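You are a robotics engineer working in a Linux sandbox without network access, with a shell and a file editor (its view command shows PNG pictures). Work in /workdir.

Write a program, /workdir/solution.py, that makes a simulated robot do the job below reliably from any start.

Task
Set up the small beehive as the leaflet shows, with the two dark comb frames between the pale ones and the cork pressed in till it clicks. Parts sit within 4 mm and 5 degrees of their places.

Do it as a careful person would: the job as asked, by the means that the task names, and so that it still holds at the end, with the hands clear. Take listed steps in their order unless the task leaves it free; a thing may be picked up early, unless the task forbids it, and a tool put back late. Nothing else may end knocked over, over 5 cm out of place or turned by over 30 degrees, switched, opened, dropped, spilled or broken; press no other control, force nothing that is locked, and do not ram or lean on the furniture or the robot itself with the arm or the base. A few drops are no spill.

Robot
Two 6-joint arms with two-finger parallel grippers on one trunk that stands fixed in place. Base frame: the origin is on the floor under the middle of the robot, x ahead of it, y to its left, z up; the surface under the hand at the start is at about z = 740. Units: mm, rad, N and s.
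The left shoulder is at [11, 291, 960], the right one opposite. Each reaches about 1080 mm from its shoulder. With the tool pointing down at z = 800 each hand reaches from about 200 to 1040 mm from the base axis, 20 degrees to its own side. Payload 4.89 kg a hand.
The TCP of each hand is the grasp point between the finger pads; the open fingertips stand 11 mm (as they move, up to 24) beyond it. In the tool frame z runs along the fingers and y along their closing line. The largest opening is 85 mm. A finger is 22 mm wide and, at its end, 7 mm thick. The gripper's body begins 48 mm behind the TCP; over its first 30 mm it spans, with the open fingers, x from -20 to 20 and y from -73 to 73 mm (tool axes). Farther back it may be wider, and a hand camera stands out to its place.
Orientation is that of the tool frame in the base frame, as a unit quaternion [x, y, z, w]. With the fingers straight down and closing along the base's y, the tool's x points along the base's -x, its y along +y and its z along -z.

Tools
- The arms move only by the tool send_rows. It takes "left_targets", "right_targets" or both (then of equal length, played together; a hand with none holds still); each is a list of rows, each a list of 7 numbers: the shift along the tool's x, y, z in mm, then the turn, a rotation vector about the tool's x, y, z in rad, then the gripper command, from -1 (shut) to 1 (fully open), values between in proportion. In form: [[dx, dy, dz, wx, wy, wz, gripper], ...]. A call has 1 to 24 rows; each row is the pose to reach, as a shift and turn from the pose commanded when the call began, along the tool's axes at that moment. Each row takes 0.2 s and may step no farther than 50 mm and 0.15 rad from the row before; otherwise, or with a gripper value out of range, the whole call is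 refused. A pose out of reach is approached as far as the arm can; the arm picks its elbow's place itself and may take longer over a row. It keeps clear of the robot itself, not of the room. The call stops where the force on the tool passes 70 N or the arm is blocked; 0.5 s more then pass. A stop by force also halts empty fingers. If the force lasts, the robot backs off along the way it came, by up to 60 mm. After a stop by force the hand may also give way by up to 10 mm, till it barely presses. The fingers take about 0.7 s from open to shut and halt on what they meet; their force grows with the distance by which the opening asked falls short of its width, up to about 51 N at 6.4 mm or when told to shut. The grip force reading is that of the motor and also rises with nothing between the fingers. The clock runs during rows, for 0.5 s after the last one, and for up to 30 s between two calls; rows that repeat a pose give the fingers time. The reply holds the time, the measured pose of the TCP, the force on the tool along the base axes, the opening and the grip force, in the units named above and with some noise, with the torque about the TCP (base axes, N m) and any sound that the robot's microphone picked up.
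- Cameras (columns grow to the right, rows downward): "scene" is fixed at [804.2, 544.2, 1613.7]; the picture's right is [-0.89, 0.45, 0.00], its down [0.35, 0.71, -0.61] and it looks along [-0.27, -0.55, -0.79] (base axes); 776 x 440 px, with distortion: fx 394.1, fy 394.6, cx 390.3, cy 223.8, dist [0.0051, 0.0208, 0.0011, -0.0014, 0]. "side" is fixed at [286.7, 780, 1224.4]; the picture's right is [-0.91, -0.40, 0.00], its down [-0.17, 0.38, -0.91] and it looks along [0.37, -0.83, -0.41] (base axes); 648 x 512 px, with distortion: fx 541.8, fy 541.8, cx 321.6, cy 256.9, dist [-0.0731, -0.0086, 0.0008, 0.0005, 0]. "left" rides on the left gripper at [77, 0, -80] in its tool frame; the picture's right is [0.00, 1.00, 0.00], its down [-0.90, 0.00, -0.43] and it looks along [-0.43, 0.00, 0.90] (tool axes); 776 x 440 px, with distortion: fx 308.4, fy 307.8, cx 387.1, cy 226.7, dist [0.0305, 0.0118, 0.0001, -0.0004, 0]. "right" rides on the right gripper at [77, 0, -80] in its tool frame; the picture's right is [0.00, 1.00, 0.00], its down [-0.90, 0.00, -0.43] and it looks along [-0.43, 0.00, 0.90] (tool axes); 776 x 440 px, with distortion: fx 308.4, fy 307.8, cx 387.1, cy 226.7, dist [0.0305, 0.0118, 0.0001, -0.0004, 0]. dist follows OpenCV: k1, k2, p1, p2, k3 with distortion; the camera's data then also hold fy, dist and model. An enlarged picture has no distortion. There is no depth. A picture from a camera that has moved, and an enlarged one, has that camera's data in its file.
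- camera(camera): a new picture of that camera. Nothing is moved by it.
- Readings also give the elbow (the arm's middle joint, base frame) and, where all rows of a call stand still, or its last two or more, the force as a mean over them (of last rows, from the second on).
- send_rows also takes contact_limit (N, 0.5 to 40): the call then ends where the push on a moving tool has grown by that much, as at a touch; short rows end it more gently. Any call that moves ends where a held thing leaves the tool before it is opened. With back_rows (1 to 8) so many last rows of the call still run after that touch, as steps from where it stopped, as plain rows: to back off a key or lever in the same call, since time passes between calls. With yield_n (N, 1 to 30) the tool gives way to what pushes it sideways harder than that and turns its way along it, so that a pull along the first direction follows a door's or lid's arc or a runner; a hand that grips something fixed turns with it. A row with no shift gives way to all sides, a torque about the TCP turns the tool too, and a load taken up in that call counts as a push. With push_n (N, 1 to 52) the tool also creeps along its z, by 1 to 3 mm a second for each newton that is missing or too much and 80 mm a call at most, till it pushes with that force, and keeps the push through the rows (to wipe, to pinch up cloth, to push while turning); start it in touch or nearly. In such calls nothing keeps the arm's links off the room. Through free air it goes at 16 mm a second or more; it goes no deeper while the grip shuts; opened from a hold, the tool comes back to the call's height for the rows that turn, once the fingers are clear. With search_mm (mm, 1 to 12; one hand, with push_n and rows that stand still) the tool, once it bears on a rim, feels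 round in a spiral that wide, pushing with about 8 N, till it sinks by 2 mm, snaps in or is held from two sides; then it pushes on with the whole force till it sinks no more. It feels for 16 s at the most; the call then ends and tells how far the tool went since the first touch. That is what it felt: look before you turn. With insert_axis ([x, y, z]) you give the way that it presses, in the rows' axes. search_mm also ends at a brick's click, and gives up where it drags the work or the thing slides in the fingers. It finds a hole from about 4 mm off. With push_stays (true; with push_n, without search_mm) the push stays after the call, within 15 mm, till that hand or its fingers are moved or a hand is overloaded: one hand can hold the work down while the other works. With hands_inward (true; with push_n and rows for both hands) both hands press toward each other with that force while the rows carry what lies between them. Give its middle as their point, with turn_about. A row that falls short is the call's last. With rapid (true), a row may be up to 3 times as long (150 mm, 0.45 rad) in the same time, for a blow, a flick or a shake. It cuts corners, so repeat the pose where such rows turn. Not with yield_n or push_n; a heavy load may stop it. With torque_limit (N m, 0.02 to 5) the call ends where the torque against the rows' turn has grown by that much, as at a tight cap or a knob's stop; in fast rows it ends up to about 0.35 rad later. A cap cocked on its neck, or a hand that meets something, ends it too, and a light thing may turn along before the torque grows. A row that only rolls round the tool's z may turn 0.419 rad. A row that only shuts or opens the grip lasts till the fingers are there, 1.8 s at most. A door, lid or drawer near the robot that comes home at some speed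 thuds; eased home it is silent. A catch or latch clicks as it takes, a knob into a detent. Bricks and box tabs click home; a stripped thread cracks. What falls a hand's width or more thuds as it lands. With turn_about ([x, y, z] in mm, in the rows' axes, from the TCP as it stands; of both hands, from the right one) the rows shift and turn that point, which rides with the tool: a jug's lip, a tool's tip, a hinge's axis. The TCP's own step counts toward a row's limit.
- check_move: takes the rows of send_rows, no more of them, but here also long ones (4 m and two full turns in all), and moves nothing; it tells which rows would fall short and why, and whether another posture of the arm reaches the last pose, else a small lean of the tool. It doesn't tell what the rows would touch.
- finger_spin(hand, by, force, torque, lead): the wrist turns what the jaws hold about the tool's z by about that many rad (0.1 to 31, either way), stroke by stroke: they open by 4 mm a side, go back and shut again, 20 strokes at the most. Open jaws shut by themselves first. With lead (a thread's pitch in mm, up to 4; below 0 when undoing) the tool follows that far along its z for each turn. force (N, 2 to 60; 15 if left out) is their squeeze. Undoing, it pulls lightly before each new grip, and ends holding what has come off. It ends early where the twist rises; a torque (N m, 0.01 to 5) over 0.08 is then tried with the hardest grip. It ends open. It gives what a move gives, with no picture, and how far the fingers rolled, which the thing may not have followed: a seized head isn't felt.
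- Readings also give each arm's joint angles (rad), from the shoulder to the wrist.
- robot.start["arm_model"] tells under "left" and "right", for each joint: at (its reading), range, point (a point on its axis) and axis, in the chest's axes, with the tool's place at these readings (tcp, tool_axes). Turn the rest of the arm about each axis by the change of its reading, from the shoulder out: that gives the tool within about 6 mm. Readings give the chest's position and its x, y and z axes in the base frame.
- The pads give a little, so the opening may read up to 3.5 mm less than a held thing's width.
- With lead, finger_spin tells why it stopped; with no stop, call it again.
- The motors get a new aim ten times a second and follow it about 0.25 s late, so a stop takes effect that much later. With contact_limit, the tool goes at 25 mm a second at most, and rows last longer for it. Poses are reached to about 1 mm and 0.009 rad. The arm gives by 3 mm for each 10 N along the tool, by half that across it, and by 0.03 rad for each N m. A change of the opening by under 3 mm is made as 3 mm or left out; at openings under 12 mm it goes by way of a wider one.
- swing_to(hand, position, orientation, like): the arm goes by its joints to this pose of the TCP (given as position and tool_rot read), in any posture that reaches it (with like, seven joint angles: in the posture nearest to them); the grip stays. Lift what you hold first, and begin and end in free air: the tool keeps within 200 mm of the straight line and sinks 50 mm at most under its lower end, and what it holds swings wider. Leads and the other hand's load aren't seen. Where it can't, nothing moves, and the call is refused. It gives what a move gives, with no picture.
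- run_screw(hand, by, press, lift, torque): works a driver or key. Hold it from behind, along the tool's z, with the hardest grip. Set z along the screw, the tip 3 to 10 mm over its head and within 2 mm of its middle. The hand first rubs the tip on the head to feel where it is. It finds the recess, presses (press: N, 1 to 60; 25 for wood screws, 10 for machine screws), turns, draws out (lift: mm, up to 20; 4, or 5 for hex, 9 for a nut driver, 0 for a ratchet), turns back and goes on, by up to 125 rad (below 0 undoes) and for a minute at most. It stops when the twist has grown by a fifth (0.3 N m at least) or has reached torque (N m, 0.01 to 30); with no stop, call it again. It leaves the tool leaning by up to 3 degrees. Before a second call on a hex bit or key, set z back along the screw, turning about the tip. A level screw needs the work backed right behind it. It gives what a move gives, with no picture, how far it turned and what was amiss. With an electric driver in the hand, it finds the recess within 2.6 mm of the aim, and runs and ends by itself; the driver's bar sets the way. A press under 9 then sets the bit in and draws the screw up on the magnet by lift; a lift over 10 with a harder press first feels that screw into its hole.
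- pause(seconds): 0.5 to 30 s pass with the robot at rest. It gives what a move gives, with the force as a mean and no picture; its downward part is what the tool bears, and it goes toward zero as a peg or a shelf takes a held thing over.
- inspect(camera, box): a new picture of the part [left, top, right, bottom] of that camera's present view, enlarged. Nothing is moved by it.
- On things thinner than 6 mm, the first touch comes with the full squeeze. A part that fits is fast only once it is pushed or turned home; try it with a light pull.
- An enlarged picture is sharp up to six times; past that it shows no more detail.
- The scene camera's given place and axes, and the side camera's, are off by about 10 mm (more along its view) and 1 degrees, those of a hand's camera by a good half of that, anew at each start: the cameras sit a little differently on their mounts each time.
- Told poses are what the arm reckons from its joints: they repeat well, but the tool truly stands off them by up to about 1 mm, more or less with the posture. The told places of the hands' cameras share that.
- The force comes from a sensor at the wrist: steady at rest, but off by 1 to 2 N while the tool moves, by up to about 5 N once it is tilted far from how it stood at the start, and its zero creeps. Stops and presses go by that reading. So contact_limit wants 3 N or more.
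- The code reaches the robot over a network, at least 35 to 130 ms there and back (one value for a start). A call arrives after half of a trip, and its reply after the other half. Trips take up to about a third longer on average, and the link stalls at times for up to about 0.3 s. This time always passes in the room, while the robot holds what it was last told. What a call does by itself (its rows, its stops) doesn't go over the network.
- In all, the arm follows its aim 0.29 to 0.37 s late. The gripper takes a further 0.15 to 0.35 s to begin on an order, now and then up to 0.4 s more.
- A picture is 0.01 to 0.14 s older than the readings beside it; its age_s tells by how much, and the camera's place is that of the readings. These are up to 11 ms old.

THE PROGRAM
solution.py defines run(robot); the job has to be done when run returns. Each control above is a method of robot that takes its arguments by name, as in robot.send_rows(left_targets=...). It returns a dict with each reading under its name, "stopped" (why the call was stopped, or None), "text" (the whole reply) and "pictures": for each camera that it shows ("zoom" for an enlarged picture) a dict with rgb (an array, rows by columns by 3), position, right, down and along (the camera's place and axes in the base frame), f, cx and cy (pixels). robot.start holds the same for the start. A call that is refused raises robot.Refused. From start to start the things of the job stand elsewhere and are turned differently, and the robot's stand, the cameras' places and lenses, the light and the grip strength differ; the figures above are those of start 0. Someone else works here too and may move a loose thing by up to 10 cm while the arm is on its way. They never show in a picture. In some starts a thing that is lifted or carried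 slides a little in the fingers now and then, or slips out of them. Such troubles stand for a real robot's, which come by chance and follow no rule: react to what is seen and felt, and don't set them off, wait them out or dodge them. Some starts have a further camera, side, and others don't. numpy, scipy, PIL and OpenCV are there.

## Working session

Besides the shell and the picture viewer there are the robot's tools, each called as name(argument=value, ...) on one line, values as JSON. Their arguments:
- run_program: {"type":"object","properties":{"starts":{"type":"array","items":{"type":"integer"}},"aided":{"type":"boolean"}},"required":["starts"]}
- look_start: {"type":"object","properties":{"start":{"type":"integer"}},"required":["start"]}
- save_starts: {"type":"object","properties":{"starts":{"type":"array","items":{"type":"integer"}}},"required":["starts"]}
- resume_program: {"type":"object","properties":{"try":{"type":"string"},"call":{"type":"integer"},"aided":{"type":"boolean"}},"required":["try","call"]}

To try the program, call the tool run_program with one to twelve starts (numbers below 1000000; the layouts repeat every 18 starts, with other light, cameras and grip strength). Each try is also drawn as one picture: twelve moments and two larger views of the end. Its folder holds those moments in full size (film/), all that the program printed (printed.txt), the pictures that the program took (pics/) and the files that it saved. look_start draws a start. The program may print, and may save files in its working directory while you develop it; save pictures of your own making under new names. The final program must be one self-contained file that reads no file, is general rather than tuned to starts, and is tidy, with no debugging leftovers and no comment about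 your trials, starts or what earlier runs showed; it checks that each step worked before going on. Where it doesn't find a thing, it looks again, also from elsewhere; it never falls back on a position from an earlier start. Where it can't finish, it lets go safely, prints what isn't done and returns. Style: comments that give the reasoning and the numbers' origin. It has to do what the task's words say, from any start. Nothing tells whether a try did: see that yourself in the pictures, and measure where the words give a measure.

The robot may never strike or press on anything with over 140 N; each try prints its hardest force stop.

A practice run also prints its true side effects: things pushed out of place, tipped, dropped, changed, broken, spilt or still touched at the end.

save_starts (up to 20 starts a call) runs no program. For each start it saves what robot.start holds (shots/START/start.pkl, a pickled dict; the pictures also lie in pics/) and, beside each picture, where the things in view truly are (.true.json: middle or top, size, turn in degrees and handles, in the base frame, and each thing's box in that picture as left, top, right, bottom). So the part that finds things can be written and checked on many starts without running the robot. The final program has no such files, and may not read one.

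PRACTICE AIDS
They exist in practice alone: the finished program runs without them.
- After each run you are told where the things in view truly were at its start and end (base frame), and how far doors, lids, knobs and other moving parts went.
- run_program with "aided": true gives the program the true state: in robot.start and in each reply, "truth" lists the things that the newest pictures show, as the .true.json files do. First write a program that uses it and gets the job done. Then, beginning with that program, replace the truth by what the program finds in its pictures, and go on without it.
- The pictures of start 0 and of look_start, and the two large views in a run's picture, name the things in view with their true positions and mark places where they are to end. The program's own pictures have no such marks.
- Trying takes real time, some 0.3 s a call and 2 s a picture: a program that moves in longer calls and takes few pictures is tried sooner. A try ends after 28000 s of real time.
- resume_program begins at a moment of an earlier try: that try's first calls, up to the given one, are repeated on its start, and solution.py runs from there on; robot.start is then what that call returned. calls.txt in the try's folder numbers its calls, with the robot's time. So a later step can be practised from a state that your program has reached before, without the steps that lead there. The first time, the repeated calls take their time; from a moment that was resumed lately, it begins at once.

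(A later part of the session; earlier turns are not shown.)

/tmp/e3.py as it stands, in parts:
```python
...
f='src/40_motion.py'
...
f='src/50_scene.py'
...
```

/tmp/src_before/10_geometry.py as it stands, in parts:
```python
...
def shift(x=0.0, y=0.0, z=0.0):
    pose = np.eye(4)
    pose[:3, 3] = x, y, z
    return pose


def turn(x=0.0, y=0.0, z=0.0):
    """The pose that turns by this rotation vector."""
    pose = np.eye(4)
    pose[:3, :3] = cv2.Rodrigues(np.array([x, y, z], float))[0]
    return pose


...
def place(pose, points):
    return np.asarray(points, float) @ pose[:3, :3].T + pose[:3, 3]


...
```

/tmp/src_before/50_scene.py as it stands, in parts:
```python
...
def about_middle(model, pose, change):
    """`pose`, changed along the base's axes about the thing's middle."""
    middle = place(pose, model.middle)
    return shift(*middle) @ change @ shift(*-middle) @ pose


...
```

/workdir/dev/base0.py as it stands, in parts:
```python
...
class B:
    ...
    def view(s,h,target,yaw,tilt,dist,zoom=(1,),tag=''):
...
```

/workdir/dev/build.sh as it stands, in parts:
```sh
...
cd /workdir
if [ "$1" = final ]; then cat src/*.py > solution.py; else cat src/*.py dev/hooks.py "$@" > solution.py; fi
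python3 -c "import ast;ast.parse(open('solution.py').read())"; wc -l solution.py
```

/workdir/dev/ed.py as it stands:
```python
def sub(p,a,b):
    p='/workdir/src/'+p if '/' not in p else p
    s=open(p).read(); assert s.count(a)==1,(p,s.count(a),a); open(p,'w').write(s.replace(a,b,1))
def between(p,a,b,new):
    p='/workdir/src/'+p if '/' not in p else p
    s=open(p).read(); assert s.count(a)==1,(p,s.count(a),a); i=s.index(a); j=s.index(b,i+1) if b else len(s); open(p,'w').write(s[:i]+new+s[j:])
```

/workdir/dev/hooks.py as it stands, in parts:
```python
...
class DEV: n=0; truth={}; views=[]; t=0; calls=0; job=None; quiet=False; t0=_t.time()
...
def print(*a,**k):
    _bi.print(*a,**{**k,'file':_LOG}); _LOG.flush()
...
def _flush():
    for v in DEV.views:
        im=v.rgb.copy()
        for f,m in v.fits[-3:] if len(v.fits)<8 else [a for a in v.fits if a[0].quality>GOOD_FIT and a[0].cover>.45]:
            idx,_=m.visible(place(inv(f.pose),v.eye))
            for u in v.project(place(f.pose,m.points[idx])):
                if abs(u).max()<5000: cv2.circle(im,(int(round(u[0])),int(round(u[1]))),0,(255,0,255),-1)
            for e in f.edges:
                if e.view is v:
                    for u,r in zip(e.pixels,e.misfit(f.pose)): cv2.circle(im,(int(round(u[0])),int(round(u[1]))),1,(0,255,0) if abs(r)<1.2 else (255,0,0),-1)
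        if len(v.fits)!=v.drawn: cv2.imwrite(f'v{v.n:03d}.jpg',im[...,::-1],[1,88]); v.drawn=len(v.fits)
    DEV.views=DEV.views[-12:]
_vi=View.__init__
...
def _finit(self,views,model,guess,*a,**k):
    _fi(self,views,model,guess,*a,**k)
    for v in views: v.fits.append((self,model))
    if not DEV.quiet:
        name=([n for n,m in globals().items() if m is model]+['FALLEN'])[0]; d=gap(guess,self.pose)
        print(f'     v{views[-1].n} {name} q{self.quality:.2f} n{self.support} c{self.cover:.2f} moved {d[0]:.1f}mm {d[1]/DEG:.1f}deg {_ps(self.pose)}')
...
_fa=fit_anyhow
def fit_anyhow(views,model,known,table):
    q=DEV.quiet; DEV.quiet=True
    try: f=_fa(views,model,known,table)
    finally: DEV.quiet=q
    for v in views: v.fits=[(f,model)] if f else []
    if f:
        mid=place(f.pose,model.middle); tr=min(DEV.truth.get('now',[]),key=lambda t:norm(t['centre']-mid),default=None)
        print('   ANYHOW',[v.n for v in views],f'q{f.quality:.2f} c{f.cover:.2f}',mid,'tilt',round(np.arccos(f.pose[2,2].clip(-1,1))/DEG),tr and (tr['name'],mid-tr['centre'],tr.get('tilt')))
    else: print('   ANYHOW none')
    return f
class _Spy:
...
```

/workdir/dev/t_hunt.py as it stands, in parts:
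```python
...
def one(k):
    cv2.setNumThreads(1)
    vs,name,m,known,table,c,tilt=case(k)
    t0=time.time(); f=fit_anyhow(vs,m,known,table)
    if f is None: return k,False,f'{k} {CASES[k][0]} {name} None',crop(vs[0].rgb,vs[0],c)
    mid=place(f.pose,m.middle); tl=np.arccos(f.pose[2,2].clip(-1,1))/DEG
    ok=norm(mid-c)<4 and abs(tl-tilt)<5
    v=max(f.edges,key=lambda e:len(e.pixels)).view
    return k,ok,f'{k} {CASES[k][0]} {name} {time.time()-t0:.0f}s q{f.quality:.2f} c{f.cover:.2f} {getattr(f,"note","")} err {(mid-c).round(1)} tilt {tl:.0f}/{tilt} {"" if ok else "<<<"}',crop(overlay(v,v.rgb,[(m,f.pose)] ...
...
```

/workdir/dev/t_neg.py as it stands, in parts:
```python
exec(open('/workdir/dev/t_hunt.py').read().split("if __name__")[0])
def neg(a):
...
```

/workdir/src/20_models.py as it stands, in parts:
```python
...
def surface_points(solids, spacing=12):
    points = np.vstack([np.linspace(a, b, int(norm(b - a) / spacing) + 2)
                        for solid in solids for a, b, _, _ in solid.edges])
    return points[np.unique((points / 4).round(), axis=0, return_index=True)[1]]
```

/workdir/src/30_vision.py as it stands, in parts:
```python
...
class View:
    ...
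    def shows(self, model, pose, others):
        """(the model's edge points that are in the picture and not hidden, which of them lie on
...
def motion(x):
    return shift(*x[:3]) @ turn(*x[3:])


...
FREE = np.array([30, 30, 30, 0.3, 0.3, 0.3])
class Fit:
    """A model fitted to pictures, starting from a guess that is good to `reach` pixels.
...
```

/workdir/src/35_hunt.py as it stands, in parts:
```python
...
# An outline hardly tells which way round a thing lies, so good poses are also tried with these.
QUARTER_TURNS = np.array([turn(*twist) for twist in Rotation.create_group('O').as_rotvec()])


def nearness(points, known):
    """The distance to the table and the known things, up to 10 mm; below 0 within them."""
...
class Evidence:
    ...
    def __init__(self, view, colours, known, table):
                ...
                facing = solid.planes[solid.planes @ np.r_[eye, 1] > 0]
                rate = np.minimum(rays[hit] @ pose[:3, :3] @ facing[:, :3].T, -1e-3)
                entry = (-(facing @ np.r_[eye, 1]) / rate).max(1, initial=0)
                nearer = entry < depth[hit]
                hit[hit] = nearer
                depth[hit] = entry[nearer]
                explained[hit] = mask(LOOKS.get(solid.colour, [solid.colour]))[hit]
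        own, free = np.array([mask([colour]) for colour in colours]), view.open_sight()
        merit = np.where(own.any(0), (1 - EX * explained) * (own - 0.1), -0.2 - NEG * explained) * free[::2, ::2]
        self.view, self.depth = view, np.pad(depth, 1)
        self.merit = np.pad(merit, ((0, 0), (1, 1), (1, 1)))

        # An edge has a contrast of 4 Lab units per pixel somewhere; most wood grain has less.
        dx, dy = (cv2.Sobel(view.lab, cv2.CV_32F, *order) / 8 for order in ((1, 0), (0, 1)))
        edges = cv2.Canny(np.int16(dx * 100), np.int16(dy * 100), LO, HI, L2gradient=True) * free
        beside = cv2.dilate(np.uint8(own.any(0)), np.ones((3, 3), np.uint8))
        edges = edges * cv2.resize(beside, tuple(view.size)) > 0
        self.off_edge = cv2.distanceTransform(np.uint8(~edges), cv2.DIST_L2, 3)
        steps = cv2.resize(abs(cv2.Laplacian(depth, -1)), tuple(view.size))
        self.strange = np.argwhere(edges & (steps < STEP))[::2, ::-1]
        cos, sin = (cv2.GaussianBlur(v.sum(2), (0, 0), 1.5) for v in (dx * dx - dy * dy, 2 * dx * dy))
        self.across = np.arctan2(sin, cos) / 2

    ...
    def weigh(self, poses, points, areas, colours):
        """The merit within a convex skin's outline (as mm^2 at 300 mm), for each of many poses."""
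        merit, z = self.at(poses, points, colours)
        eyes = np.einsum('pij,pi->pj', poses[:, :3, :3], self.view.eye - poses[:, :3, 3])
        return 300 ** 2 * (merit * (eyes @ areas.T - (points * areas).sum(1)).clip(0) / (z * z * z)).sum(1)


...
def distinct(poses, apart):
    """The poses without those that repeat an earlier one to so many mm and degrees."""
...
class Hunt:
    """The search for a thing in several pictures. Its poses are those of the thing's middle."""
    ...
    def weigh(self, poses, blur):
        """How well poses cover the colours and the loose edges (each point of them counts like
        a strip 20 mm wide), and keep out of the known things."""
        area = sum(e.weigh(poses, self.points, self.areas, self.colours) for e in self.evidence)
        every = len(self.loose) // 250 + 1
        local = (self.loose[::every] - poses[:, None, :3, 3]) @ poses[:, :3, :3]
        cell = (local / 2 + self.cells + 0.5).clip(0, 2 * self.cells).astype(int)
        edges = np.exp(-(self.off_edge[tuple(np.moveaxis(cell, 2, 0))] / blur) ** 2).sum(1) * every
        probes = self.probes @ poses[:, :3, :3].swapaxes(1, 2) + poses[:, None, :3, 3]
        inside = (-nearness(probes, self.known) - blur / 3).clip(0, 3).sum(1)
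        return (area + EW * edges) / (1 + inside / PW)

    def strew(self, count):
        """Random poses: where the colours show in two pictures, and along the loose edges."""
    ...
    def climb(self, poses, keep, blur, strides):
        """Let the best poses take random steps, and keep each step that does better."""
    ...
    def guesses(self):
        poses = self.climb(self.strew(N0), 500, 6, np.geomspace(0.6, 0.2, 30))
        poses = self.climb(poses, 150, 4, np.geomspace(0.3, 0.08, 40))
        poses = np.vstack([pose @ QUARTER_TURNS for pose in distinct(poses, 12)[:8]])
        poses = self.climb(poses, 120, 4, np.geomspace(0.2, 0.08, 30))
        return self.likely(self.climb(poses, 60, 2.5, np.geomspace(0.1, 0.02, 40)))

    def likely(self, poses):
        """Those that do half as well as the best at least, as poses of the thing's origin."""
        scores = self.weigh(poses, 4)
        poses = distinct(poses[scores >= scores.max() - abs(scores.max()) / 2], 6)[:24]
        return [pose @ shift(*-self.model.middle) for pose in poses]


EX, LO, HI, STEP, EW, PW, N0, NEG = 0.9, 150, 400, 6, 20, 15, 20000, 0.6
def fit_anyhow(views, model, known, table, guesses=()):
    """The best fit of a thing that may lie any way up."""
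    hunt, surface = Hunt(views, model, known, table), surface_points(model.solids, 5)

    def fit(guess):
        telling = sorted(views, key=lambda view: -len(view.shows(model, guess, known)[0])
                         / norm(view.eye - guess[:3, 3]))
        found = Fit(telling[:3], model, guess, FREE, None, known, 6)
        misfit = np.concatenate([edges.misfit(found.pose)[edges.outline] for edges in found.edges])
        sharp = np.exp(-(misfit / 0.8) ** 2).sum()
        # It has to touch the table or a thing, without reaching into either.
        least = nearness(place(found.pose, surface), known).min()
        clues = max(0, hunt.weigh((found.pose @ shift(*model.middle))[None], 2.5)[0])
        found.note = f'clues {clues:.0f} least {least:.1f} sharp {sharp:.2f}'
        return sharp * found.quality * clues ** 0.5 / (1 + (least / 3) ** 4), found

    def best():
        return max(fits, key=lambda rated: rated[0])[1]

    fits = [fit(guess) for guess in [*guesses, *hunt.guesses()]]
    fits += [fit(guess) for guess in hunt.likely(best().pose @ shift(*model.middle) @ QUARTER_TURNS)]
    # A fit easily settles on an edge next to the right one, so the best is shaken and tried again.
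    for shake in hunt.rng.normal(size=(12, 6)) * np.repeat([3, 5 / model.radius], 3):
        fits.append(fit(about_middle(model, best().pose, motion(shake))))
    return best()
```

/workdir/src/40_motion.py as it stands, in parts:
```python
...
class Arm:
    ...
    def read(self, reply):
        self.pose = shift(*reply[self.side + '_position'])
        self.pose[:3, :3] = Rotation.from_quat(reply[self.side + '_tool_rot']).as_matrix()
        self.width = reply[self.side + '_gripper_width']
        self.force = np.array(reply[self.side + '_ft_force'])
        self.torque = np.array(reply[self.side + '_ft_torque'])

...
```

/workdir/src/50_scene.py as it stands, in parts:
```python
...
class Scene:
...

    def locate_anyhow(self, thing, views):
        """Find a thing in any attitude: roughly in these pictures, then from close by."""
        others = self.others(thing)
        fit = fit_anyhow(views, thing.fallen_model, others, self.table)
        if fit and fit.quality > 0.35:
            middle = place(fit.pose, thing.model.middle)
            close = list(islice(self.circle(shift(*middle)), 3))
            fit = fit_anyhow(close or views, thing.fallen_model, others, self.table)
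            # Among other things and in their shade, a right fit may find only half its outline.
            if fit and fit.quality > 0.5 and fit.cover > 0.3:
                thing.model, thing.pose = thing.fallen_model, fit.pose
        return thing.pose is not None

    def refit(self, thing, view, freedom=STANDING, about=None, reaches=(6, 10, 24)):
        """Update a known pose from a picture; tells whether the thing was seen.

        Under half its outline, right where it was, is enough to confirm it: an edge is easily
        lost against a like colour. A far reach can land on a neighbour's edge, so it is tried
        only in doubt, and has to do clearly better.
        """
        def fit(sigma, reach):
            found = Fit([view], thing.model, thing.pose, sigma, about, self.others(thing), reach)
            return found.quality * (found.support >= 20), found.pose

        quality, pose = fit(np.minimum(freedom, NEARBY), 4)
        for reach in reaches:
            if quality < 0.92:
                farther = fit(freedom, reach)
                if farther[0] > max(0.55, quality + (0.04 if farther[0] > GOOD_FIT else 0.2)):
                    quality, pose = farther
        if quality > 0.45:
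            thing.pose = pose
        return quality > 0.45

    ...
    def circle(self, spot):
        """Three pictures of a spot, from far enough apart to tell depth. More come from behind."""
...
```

View /workdir/pics/a.png

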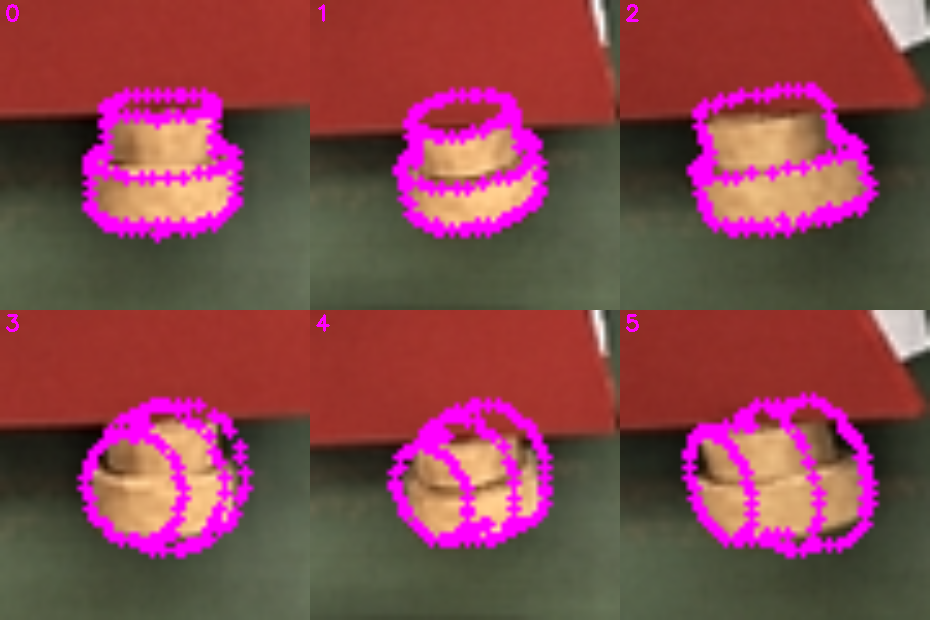

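```bash
cd /workdir && python3 - <<'P'
exec(open('dev/ed.py').read())
sub('35_hunt.py','''QUARTER_TURNS = np.array([turn(*twist) for twist in Rotation.create_group('O').as_rotvec()])
''','''TWISTS = np.array([turn(*twist) for group in 'OI' for twist in Rotation.create_group(group).as_rotvec()])
''')
sub('35_hunt.py','pose @ QUARTER_TURNS for','pose @ TWISTS for')
sub('35_hunt.py','@ shift(*model.middle) @ QUARTER_TURNS)]','@ shift(*model.middle) @ TWISTS)]')
sub('35_hunt.py','''        poses = distinct(poses[scores >= scores.max() - abs(scores.max()) / 2], 6)[:24]
        return [pose @ shift(*-self.model.middle) for pose in poses]''','''        poses = distinct(poses[scores >= scores.max() - abs(scores.max()) / 2], 6)
        return [pose @ shift(*-self.model.middle) for pose in poses]''')
sub('35_hunt.py','self.likely(self.climb(poses, 60, 2.5, np.geomspace(0.1, 0.02, 40)))','self.likely(self.climb(poses, 60, 2.5, np.geomspace(0.1, 0.02, 40)))[:16]')
sub('35_hunt.py',"EX, LO, HI, STEP, EW, PW, N0, NEG = 0.9, 150, 400, 6, 20, 15, 20000, 0.6\n","")
sub('35_hunt.py',"(1 - EX * explained) * (own - 0.1), -0.2 - NEG * explained) * free[::2, ::2]","(1 - 0.9 * explained) * (own - 0.1), -0.2 - 0.6 * explained)")
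sub('35_hunt.py',"np.pad(merit, ((0, 0)","np.pad(merit * free[::2, ::2], ((0, 0)")
sub('35_hunt.py',"LO, HI, L2","150, 400, L2")
sub('35_hunt.py',"""        steps = cv2.resize(abs(cv2.Laplacian(depth, -1)), tuple(view.size))
        self.strange = np.argwhere(edges & (steps < STEP))[::2, ::-1]
""","""        # Where the depth jumps by some 6 mm, an edge is that of a known thing.
        steps = cv2.resize(abs(cv2.Laplacian(depth, -1)), tuple(view.size))
        self.strange = np.argwhere(edges & (steps < 6))[::2, ::-1]
""")
sub('35_hunt.py',"(area + EW * edges) / (1 + inside / PW)","(area + 20 * edges) / (1 + inside / 15)")
sub('35_hunt.py',"a strip 20 mm wide)","20 mm^2 of colour)")
sub('35_hunt.py',"self.strew(N0)","self.strew(20000)")
between('35_hunt.py','def fit_anyhow(',None,'''def fit_anyhow(views, model, known, table, guesses=()):
    """The best fit of a thing that may lie any way up, and how far it is from touching the table
    or a known thing, which it has to do without reaching into either."""
    hunt, surface = Hunt(views, model, known, table), surface_points(model.solids, 5)

    def fit(guess):
        telling = sorted(views, key=lambda view: -len(view.shows(model, guess, known)[0])
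                         / norm(view.eye - guess[:3, 3]))
        found = Fit(telling[:3], model, guess, FREE, None, known, 6)
        misfit = np.concatenate([edges.misfit(found.pose)[edges.outline] for edges in found.edges])
        amiss = abs(nearness(place(found.pose, surface), known).min())
        clues = max(1, hunt.weigh((found.pose @ shift(*model.middle))[None], 2.5)[0])
        rating = np.exp(-(misfit / 0.8) ** 2).sum() * found.quality * np.sqrt(clues)
        return rating / (1 + (amiss / 3) ** 4), found, amiss

    def best():
        return max(fits, key=lambda rated: rated[0])[1:]

    fits = [fit(guess) for guess in [*guesses, *hunt.guesses()]]
    fits += [fit(guess) for guess in hunt.likely(best()[0].pose @ shift(*model.middle) @ TWISTS)]
    # A fit easily settles on an edge next to the right one, so the best is shaken and tried again.
    for shake in hunt.rng.normal(size=(12, 6)) * np.repeat([3, 5 / model.radius], 3):
        fits.append(fit(about_middle(model, best()[0].pose, motion(shake))))
    return best()


''')
between('50_scene.py','    def locate_anyhow(','    def refit(','''    def locate_anyhow(self, thing, views, guesses=()):
        """Find a thing in any attitude: roughly in these pictures, then from close by."""
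        model, others = thing.fallen_model, self.others(thing)
        fit, amiss = fit_anyhow(views, model, others, self.table, guesses)
        if fit.quality > 0.35 and amiss < 6:
            close = list(islice(self.circle(shift(*place(fit.pose, model.middle))), 3))
            fit, amiss = fit_anyhow(close or views, model, others, self.table, [fit.pose])
            # Among other things and in their shade, a right fit may find only half its outline.
            if fit.quality > 0.47 and fit.cover > 0.25 and amiss < 3.5:
                thing.model, thing.pose = model, fit.pose
        return thing.pose is not None

''')
sub('dev/hooks.py','def fit_anyhow(views,model,known,table):','def fit_anyhow(views,model,known,table,guesses=()):')
sub('dev/hooks.py','try: f=_fa(views,model,known,table)','try: f,amiss=_fa(views,model,known,table,guesses)')
sub('dev/hooks.py',"f'q{f.quality:.2f} c{f.cover:.2f}',mid,'tilt'","f'q{f.quality:.2f} c{f.cover:.2f} a{amiss:.1f}',mid.round(),'tilt'")
sub('dev/hooks.py',"mid-tr['centre'],tr.get('tilt')))\n    else: print('   ANYHOW none')\n    return f","(mid-tr['centre']).round(1),tr.get('tilt')))\n    return f,amiss")
sub('dev/hooks.py',"    DEV.views=DEV.views[-12:]","    for v in DEV.views[:-12]: v.fits=[]; v.rgb=None\n    DEV.views=DEV.views[-12:]")
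sub('dev/hooks.py',"    for v in views: v.fits.append((self,model))","    for v in views:\n        if v.rgb is not None: v.fits=v.fits[-30:]+[(self,model)]")
sub('dev/hooks.py',"for v in views: v.fits=[(f,model)] if f else []","for v in views: v.fits=[(f,model)] if v.rgb is not None else []; v.drawn=-1")
sub('dev/t_hunt.py',"f=fit_anyhow(vs,m,known,table)","f,amiss=fit_anyhow(vs,m,known,table); f.note=f'a{amiss:.1f}'")
P
export OMP_NUM_THREADS=1 OPENBLAS_NUM_THREADS=1; python3 dev/t_hunt.py 2 8 37 20 | cut -c1-130; dev/log.sh 19:9 170 | awk '/TEST DROP first dark/{f=1} /fetch second dark/{f=0} f' | grep -v "go left\|go right" | head -70
```

```text
2 18:0 cork 12s q1.00 c1.00 a0.3 err [-1.1  0.  -0.3] tilt 90/90 
8 18:15 cork 15s q0.94 c0.68 a0.9 err [-0.3  0.   0.6] tilt 89/90 
37 20:33 second pale frame 14s q0.78 c0.55 a0.8 err [ 1.9 -1.  -0.1] tilt 2/0 
20 19:15 first pale frame 16s q0.21 c0.20 a0.3 err [-168.3 -300.8   -7.6] tilt 159/80 <<<
ok 3 of 4
Setback: TEST DROP first dark frame at [ 519. -118.  948.].
[169 t440] recover first dark frame
[176 t457] check_seated left first dark frame
     v57 BOX q0.95 n219 c0.87 moved 0.3mm 0.1deg (480.3,-137.1,740.3 h-153.6 t-0.1,-0.1)
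     v58 BOX q0.98 n236 c0.90 moved 0.1mm 0.1deg (480.3,-137.2,740.3 h-153.6 t-0.1,-0.2)
     v58 DARK_FRAME q0.16 n34 c0.11 moved 2.6mm 3.7deg (518.1,-118.2,762.9 h29.3 t-2.2,-1.1)
   SEATED first dark frame 0.16 [-0.59  3.79  2.43] [-2.28  0.11  2.85]
[181 t462] find_again first dark frame
[188 t476] locate_anyhow first dark frame 
   ANYHOW [59, 60, 61] q0.68 c0.46 [ 541.64 -101.86  833.19] tilt 45 ('foundation frame', array([-9.36,  0.14, 27.19]), 0)
   ANYHOW [62, 63, 64] q0.58 c0.42 [ 533.17 -109.47  821.76] tilt 23 ('comb frame', array([15.17,  8.53, -0.24]), 0)
[194 t492] fetch first dark frame
   plan first dark frame ('right', 'plain', '(0.0,0.0,98.2 h90.0 t0.0,180.0)', 22, 40, np.float64(0.0), 'lean', 23, 'room', np.float64(4.3))
[194 t492] close_in right first dark frame 
     v65 FALLEN q0.79 n106 c0.71 moved 1.0mm 0.4deg (548.3,-98.7,778.8 h33.9 t12.6,-18.9)
     v65 FALLEN q0.76 n103 c0.69 moved 1.4mm 0.6deg (548.7,-98.8,778.5 h33.6 t12.5,-19.0)
     v65 FALLEN q0.73 n99 c0.66 moved 1.2mm 0.7deg (548.7,-98.9,778.7 h33.6 t12.5,-19.0)
     v65 FALLEN q0.74 n101 c0.67 moved 1.0mm 0.8deg (548.6,-99.0,778.9 h33.5 t12.5,-19.0)
     v66 FALLEN q0.85 n112 c0.75 moved 3.4mm 0.2deg (549.9,-98.5,775.8 h34.1 t12.7,-18.9)
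     v66 FALLEN q0.86 n113 c0.75 moved 2.8mm 0.2deg (549.7,-98.7,776.3 h34.1 t12.6,-18.9)
     v66 FALLEN q0.53 n73 c0.49 moved 2.5mm 0.1deg (547.6,-99.8,780.9 h34.1 t12.6,-18.9)
     v66 FALLEN q0.55 n78 c0.52 moved 4.5mm 0.2deg (546.8,-100.4,782.7 h34.0 t12.5,-18.9)
     #200 right {'cl': 6} rows 8 asked [ 0.12  0.1  28.02] at [518.6, -119.8, 866.7] F [0.0, 0.0, 0.2] T [-0.03, 0.03, 0.0] w 40.0   
     v67 DARK_FRAME q0.78 n78 c0.52 moved 6.7mm 0.7deg (547.1,-100.2,906.5 h33.3 t12.8,-19.2)
     v67 DARK_FRAME q0.94 n94 c0.63 moved 8.3mm 2.1deg (545.2,-98.0,907.5 h33.4 t14.4,-18.2)
     grasp [ 3.29  1.53 92.11] axis tilt [-1.9  -1.05] width 22.0  vs seat [ 32.86   5.76 147.08] [  3.55 -22.88   7.29]
[203 t520] put_in right
[203 t520] bring right
     v68 DARK_FRAME q0.89 n89 c0.59 moved 0.6mm 0.3deg (518.0,-118.0,901.9 h26.4 t0.1,-0.1)
     v68 DARK_FRAME q0.87 n87 c0.58 moved 0.6mm 0.5deg (518.0,-117.6,901.9 h26.3 t0.3,-0.1)
     v68 DARK_FRAME q0.87 n87 c0.58 moved 0.7mm 0.5deg (517.9,-117.6,901.9 h26.3 t0.3,-0.0)
     v68 DARK_FRAME q0.88 n88 c0.59 moved 0.7mm 0.5deg (517.9,-117.7,901.9 h26.3 t0.3,-0.0)
     grasp [ 3.45  1.13 92.46] axis tilt [-2.04 -0.76] width 21.6  vs seat [ -0.42   0.05 141.48] [ 0.18 -0.02 -0.06]
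     v68 BOX q0.31 n67 c0.29 moved 4.5mm 1.9deg (484.4,-135.6,739.3 h-151.7 t-0.1,-0.1)
     v68 BOX q0.73 n160 c0.69 moved 8.0mm 4.4deg (488.3,-136.4,740.3 h-149.2 t-0.1,-0.2)
     v68 BOX q0.90 n195 c0.84 moved 13.6mm 4.4deg (493.3,-133.4,740.2 h-149.2 t-0.1,-0.2)
     v68 BOX q0.89 n194 c0.83 moved 13.6mm 4.4deg (493.3,-133.4,740.2 h-149.2 t-0.1,-0.2)
[206 t525] lower right 112.0 27.0
[206 t525] line_up right 112.0 [0 0]
     v69 DARK_FRAME q0.92 n94 c0.63 moved 1.1mm 0.6deg (528.8,-110.6,872.3 h31.0 t0.3,0.4)
     grasp [ 4.22  0.41 92.19] axis tilt [-2.5  -0.44] width 21.6  vs seat [ -0.71   1.03 112.04] [0.63 0.21 0.26]
     v69 BOX q0.92 n198 c0.85 moved 0.2mm 0.0deg (493.1,-133.4,740.3 h-149.2 t-0.1,-0.2)
     #209 right {'cl': 5} rows 24 asked [ 2.73  1.06 77.95] at [530.6, -111.4, 886.9] F [0.0, 0.3, 0.4] T [-0.05, 0.01, 0.0] w 21.6   
     #210 right {'cl': 5} rows 5 asked [ 0.46 -0.06  7.13] at [530.4, -111.4, 879.8] F [-0.1, 0.5, -0.4] T [-0.07, -0.01, 0.01] w 21.6   
   lowered first dark frame 27.2
[210 t534] lower right 27.0 0
[210 t534] line_up right 27.0 [0 0]
     v70 DARK_FRAME q0.86 n87 c0.58 moved 0.3mm 0.2deg (529.5,-110.8,787.5 h30.5 t-0.2,-0.2)
     v70 DARK_FRAME q0.86 n84 c0.56 moved 0.3mm 0.2deg (529.5,-110.8,787.5 h30.5 t-0.2,-0.2)
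     v70 DARK_FRAME q0.84 n85 c0.57 moved 0.3mm 0.2deg (529.5,-110.9,787.5 h30.5 t-0.2,-0.2)
     v70 DARK_FRAME q0.85 n83 c0.55 moved 0.2mm 0.2deg (529.4,-111.0,787.6 h30.6 t-0.3,-0.2)
     grasp [ 4.53  0.46 92.26] axis tilt [-2.57 -0.27] width 21.6  vs seat [-0.17  0.67 27.17] [-0.16  0.02 -0.26]
     v70 BOX q0.91 n143 c0.62 moved 0.5mm 0.1deg (493.0,-133.0,740.2 h-149.3 t-0.1,-0.1)
     #213 right {'cl': 5} rows 19 asked [ 1.43  0.27 31.1 ] at [529.8, -110.9, 851.4] F [0.3, 0.5, 0.4] T [-0.07, 0.03, -0.01] w 21.6 STOP stopped in row 19 (right hand):
   lowered first dark frame -1.2
[215 t544] check_seated right first dark frame
     v71 BOX q0.94 n220 c0.89 moved 0.3mm 0.1deg (493.1,-133.2,740.3 h-149.2 t-0.1,-0.1)
     v72 BOX q0.93 n210 c0.89 moved 0.1mm 0.0deg (493.2,-133.2,740.2 h-149.2 t-0.1,-0.1)
     v72 DARK_FRAME q0.90 n207 c0.69 moved 3.2mm 2.0deg (532.2,-108.8,760.1 h30.8 t1.2,-1.7)
   SEATED first dark frame 0.9 [-0.1   0.6  -0.17] [ 0.23 -1.97  0.07]
```

```bash
cd /workdir && ls && wc -l src/* && cat dev/build.sh && free -m
```

```text
dev
pics
runs
shots
solution.py
src
start0
    21 src/00_head.py
   139 src/10_geometry.py
   144 src/20_models.py
   315 src/30_vision.py
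   249 src/35_hunt.py
   197 src/40_motion.py
   295 src/50_scene.py
   152 src/55_parts.py
   516 src/60_task.py
  2028 total
#!/bin/bash
# usage: build.sh [final | extra.py ...]
cd /workdir
if [ "$1" = final ]; then cat src/*.py > solution.py; else cat src/*.py dev/hooks.py "$@" > solution.py; fi
python3 -c "import ast;ast.parse(open('solution.py').read())"; wc -l solution.py
               total        used        free      shared  buff/cache   available
Mem:            3984         326        3465          13         423        3657
Swap:              0           0           0
```

```bash
cd /workdir && cat src/00_head.py src/10_geometry.py src/20_models.py
```

```text
"""Set up the small beehive as its leaflet shows.

The order is the leaflet's: the pale frames into the outer notches, the dark ones between them,
the feeder into its bay, the gate down its guides, the crown board, the cork, the roof.

The parts fit with about 1 mm of play, while the hand cameras are told only to about 6 mm. So
each hand first calibrates its camera on the hive box. From then on every place comes from
fitting a model of the part to the edges in a fresh picture: before each grasp, in the fingers,
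before each placing, and once more after letting go.
"""

from copy import copy
from functools import lru_cache
from itertools import chain, islice, permutations, product

import cv2
import numpy as np
from numpy.linalg import inv, norm
from scipy.spatial import ConvexHull, KDTree
from scipy.spatial.transform import Rotation

# ---------------------------------------------------------------------------
# Geometry. A pose is a 4 x 4 matrix; lengths are in mm, angles in rad.
# ---------------------------------------------------------------------------

DEG = np.pi / 180
UP = np.array([0.0, 0.0, 1.0])


def shift(x=0.0, y=0.0, z=0.0):
    pose = np.eye(4)
    pose[:3, 3] = x, y, z
    return pose


def turn(x=0.0, y=0.0, z=0.0):
    """The pose that turns by this rotation vector."""
    pose = np.eye(4)
    pose[:3, :3] = cv2.Rodrigues(np.array([x, y, z], float))[0]
    return pose


def rotvec(pose):
    return Rotation.from_matrix(pose[:3, :3]).as_rotvec()


def place(pose, points):
    return np.asarray(points, float) @ pose[:3, :3].T + pose[:3, 3]


def heading(pose):
    return np.arctan2(pose[1, 0], pose[0, 0])


def gap(a, b):
    """How far two poses lie apart: (mm, rad)."""
    between = inv(a) @ b
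    return norm(between[:3, 3]), norm(rotvec(between))


class Solid:
    """A convex piece of one colour. Its edges are used for fitting only if it is `traced`."""

    def __init__(self, corners, colour=None, traced=True):
        self.corners = np.array(corners, float)
        self.colour, self.traced = colour, traced and colour is not None
        hull = ConvexHull(self.corners)
        self.planes = np.unique(hull.equations.round(5), axis=0)
        self.edges = []
        for i, others in enumerate(hull.neighbors):
            for j in others[others > i]:
                normals = hull.equations[[i, j], :3]
                if normals[0] @ normals[1] < 0.9999:
                    ends = np.intersect1d(hull.simplices[i], hull.simplices[j])
                    self.edges.append((*self.corners[ends], *normals))

    def distance(self, points):
        """Signed distance: exact before a face, a little short before an edge."""
        return (points @ self.planes[:, :3].T + self.planes[:, 3]).max(-1)

    def hides(self, points, eye):
        """Which of the points lie behind this piece for the eye."""
        outside = points @ self.planes[:, :3].T + self.planes[:, 3] + 0.05
        rate = (eye - points) @ self.planes[:, :3].T
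        crossing = -outside / np.where(abs(rate) < 1e-9, 1e-9, rate)
        enter = np.where(rate < 0, crossing, 0).max(1).clip(0)
        leave = np.where(rate >= 0, crossing, 1).min(1).clip(None, 1)
        return enter < leave


def block(xs, ys, zs, colour=None, traced=True):
    """A cuboid; a single number stands for that half size about zero."""
    spans = [(-s, s) if np.isscalar(s) else s for s in (xs, ys, zs)]
    return Solid(list(product(*spans)), colour, traced)


def rounded(xs, ys, zs, radius, colour):
    """A cuboid with rounded edges."""
    ball = np.array([d / norm(d) for d in np.array(list(product((-1, 0, 1), repeat=3))) if d.any()])
    core = np.array(list(product(*[(low + radius, high - radius) for low, high in (xs, ys, zs)])))
    return Solid((core[:, None] + radius * ball).reshape(-1, 3), colour)


def lathed(profile, colour=None, traced=True):
    """A round piece about the z axis, through these (radius, z)."""
    angles = np.arange(32) * np.pi / 16
    return Solid([(r * np.cos(a), r * np.sin(a), z) for a in angles for r, z in profile],
                 colour, traced)


def drum(radius, zs, colour=None, traced=True):
    return lathed([(radius, z) for z in zs], colour, traced)


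class Model:
    """A rigid thing made of convex pieces, with points spread along its edges.

    A short edge gets up to `least` points, so that a bar's ends count beside its long sides.
    `decals` are thin pieces that stand for holes and openings when the thing is drawn.
    """

    def __init__(self, solids, spacing, decals=(), least=1):
        self.solids, self.decals = solids, list(decals)
        self.corners = np.vstack([s.corners for s in solids])
        self.low, self.high = self.corners.min(0), self.corners.max(0)
        self.middle = (self.low + self.high) / 2
        self.radius = norm(self.corners - self.middle, axis=1).max()
        rows, colours = [], []
        for solid in solids + self.decals:
            for a, b, n1, n2 in solid.edges if solid.traced else ():
                count = max(int(norm(b - a) / spacing), min(least, int(norm(b - a) / 1.2) + 1))
                for t in (np.arange(count) + 0.5) / count:
                    rows.append((a + t * (b - a), (b - a) / norm(b - a), n1, n2))
                    colours.append(solid.colour)
        rows = np.array(rows).reshape(-1, 4, 3)
        # Where another piece carries on flush with a face, there is no edge to be seen.
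        points, n1, n2 = rows[:, 0], rows[:, 2], rows[:, 3]
        real = ((self.distance(points + 0.3 * n1 - 0.1 * n2) > 0)
                & (self.distance(points + 0.3 * n2 - 0.1 * n1) > 0))
        self.points, self.tangents, self.n1, self.n2 = rows[real].transpose(1, 0, 2)
        self.colours = np.array(colours)[real]

    def distance(self, points):
        return np.min([s.distance(points) for s in self.solids], axis=0)

    def hides(self, points, eye):
        return np.any([s.hides(points, eye) for s in self.solids], axis=0)

    def visible(self, eye):
        """(edge points in sight, which of them lie on the outline of their piece)."""
        sight = (eye - self.points) / norm(eye - self.points, axis=1, keepdims=True)
        facing1, facing2 = (self.n1 * sight).sum(1), (self.n2 * sight).sum(1)
        outline = (facing1 > 0) != (facing2 > 0)
        # Beside a face seen at a grazing angle, a crease can't be told from the outline.
        crease = (np.minimum(facing1, facing2) > 0.2) & ((self.n1 * self.n2).sum(1) < 0.9)
        index = np.flatnonzero(outline | crease)
        index = index[~self.hides(self.points[index], eye)]
        return index, outline[index]


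# ---------------------------------------------------------------------------
# The things. Sizes were measured by triangulation in hand camera pictures. Each thing's
# origin is under its middle, z up. Pieces are listed from the bottom up, as they are drawn.
# ---------------------------------------------------------------------------

TABLE_Z = 740.0

# Hive box: x runs toward the feeder bay, the entrance is on the -y side.
RIM_Z, LEDGE_Z, NOTCH_Z, FLOOR_Z = 124.0, 116.0, 100.0, 12.0
NOTCH_X = (-79.0, -43.0, -7.0, 29.0)
BAY_X, GUIDES_X, WALL_Y, GUIDES_TOP_Z = 74.0, -43.0, -79.0, 70.0


def box_model():
    pieces = [block(105, 73, (0, FLOOR_Z)), block((-83, -3), (-105, WALL_Y), (0, FLOOR_Z), 'white')]
    for xs in ((-71, -59), (-27, -15)):
        pieces.append(block(xs, (-87.5, -84), (FLOOR_Z, GUIDES_TOP_Z), 'white'))
    for xs in ((-71, -63.5), (-22.5, -15)):
        pieces.append(block(xs, (-84, WALL_Y), (FLOOR_Z, GUIDES_TOP_Z), 'white', False))
    for side in (-1, 1):
        pieces.append(block(111, sorted((73 * side, 79 * side)), (0, RIM_Z), 'blue'))
        pieces.append(block(sorted((105 * side, 111 * side)), 73, (0, RIM_Z), 'blue'))
        pieces.append(block(sorted((97 * side, 105 * side)), 73, (0, LEDGE_Z)))
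        pieces.append(block(97, sorted((65 * side, 73 * side)), (0, NOTCH_Z)))
        teeth = np.r_[-97, np.add.outer(NOTCH_X, (-12, 12)).ravel(), 97].reshape(-1, 2)
        pieces += [block(xs, sorted((65 * side, 73 * side)), (NOTCH_Z, LEDGE_Z)) for xs in teeth]
    opening = block(105, 73, (RIM_Z - 0.1, RIM_Z), 'other', False)
    return Model(pieces, 6, [opening])


def frame_model(colour, comb=None):
    """A 22 x 144 x 12 top bar along y, with 80 mm of frame hanging under it. While it hangs,
    only the bar is in sight; the rest is traced if the comb's colour is given."""
    pieces = [block(9.5, 58, (0, 80), colour if comb else 'other', bool(comb)),
              block(11, 72, (80, 92), colour)]
    return Model(pieces, 3, [block(9.6, 52, (6, 80), comb, False)] if comb else [], least=16)


def feeder_model():
    """An open 44 x 127 x 100 trough with a 12 mm bar across it. Its 3 mm walls are rounded
    above and below, draw in by 1.4 mm toward the foot, and meet in corners of 4 mm radius."""
    arc = [(np.cos(a), np.sin(a)) for a in np.linspace(0, np.pi / 2, 5)]
    section = [(-4.5, 0)] + [(2.5 * c - 3.9, 2.5 - 2.5 * s) for c, s in arc]
    section += [(side * (1.1 + c / 2) - 1.6, 99.5 + s / 2) for c, s in arc for side in (-1, 1)]
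    pieces = [block(19, 60, (0, 3), 'green', False), block(19, 6, (60, 99), 'green')]
    for side in (-1, 1):
        walls = [[(side * (22 + out), y, z) for out, z in section for y in (-59.5, 59.5)],
                 [(x, side * (63.5 + out), z) for out, z in section for x in (-18, 18)]]
        walls += [[(side * (18 + out + 4 * c), end * (59.5 + out + 4 * s), z) for c, s in arc
                   for out, z in ((-1.4, 1), (0, 99))] for end in (-1, 1)]
        for corners in walls:
            wall = Solid(corners, 'green')
            # Only its long, rounded edges are real; the others are where it joins the next.
            wall.edges = [(a, b, n1, n2) for a, b, n1, n2 in wall.edges
                          if norm(b - a) > 30 and n1 @ n2 > 0.85]
            pieces.append(wall)
    return Model(pieces, 3)


def gate_model():
    """A 40 x 4 x 88 plate, its back at y = 0, with a knob at the top and two air slits."""
    plate = Solid([(side * x, y, z) for side in (-1, 1) for y in (-4, 0)
                   for x, z in ((17, 0), (20, 3), (20, 88))], 'yellow')
    slits = [block(12, (-4, 0), (z - 2, z + 2), 'other', False) for z in (10, 17)]
    return Model([rounded((-11, 11), (-22.3, -2), (68.5, 88), 2, 'yellow'), plate], 2, slits)


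def roof_model():
    slopes = [Solid([(x, side * y, z - depth) for x in (-125, 125) for depth in (0, 3)
                     for y, z in ((0, 71), (97, 25.5))], 'red') for side in (-1, 1)]
    skirt = Solid([(x, y, z) for x in (-119, 119)
                   for y, z in ((-87, 0), (87, 0), (-87, 26), (87, 26), (0, 67))], 'white')
    return Model([skirt, *slopes, block(80, 9, (67, 92), 'white')], 5, least=14)


def leaflet_model():
    """The card leans back from its lower edge, which is its x axis. Only its foot is searched
    for, as its top is seen against the white wall or not at all."""
    foot, rest = (Solid([(x, 190 * t + dy, 265 * t) for x in (-210, 210) for dy in (0, 2)
                         for t in span], colour, colour == 'white')
                  for span, colour in (((0, 0.15), 'white'), ((0.15, 1), 'any')))
    card = Model([rest, foot], 8)
    card.middle = foot.corners.mean(0)
    return card


BOX = box_model()
PALE_FRAME, DARK_FRAME = frame_model('wood'), frame_model('brown')
FALLEN = {PALE_FRAME: frame_model('wood', 'yellow'), DARK_FRAME: frame_model('brown', 'comb')}
FEEDER, GATE, ROOF = feeder_model(), gate_model(), roof_model()
BOARD = Model([block(104, 72, (0, 8), 'wood'), drum(22, (8, 24), 'white')], 4,
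              [drum(13.4, (23.9, 24), 'other', False)])
CORK = Model([lathed([(12.5, 0), (13, 2), (13, 12.5)], 'wood'),
              lathed([(17, 12.5), (17, 24), (15.3, 26)], 'wood')], 2)
STAND = Model([block(25, 40, (0, 35), 'wood')], 4, [block(2.5, 21, (34.9, 35), 'other', False)])
# The rack's x runs across the frames; they hang 12 mm above the table.
RACK = Model([block(116, 82, (0, 6))] + [block(98, sorted((side * y, side * 79)), (0, z))
                                         for side in (-1, 1) for y, z in ((65, 92), (73, 102))], 10)
RACK_HANG_Z, RACK_PITCH = 12.0, 50.0
LEAFLET = leaflet_model()


def fingertips(opening):
    """How far the fingertips stand beyond the TCP: 11 mm when open and 24 when shut, as
    the fingers swing on 57.5 mm links that stand 37 mm out when open."""
    return 11 + np.sqrt(57.5 ** 2 - (37 - (85 - opening) / 2) ** 2) - 44


@lru_cache(maxsize=None)
def hand_model(opening):
    """The gripper in its tool frame, at an opening in whole mm, without the camera."""
    half, tip = opening / 2, fingertips(opening)
    pieces = [block(30, 43, (-100, -62)), drum(42, (-200, -100))]
    for side in (-1, 1):
        finger = [(half, tip), (half + 7, tip), (half + 12, tip - 14), (half + 13, tip - 38),
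                  (half, tip - 38)]
        knuckle = [(half + 2, tip - 24), (half + 9, tip - 24), (half + 30, tip - 47),
                   (half + 31, tip - 55), (half + 5, tip - 50)]
        links = [(half + 6, tip - 48), (half + 31, tip - 55), (62 + opening / 12, -88), (8, -80)]
        for outline, width in ((finger, 11), (knuckle, 14), (links, 20)):
            pieces.append(Solid([(x, side * y, z) for x in (-width, width) for y, z in outline]))
    return Model(pieces, 10)


CAMERA_BODY = block((40, 108), 28, (-122, -68))


@lru_cache(maxsize=None)
def whole_hand(opening):
    """The gripper with its camera, for reckoning clearances."""
    return Model(hand_model(opening).solids + [CAMERA_BODY], 10)


@lru_cache(maxsize=None)
def hand_points(opening):
    return surface_points(whole_hand(opening).solids)


def surface_points(solids, spacing=12):
    points = np.vstack([np.linspace(a, b, int(norm(b - a) / spacing) + 2)
                        for solid in solids for a, b, _, _ in solid.edges])
    return points[np.unique((points / 4).round(), axis=0, return_index=True)[1]]
```

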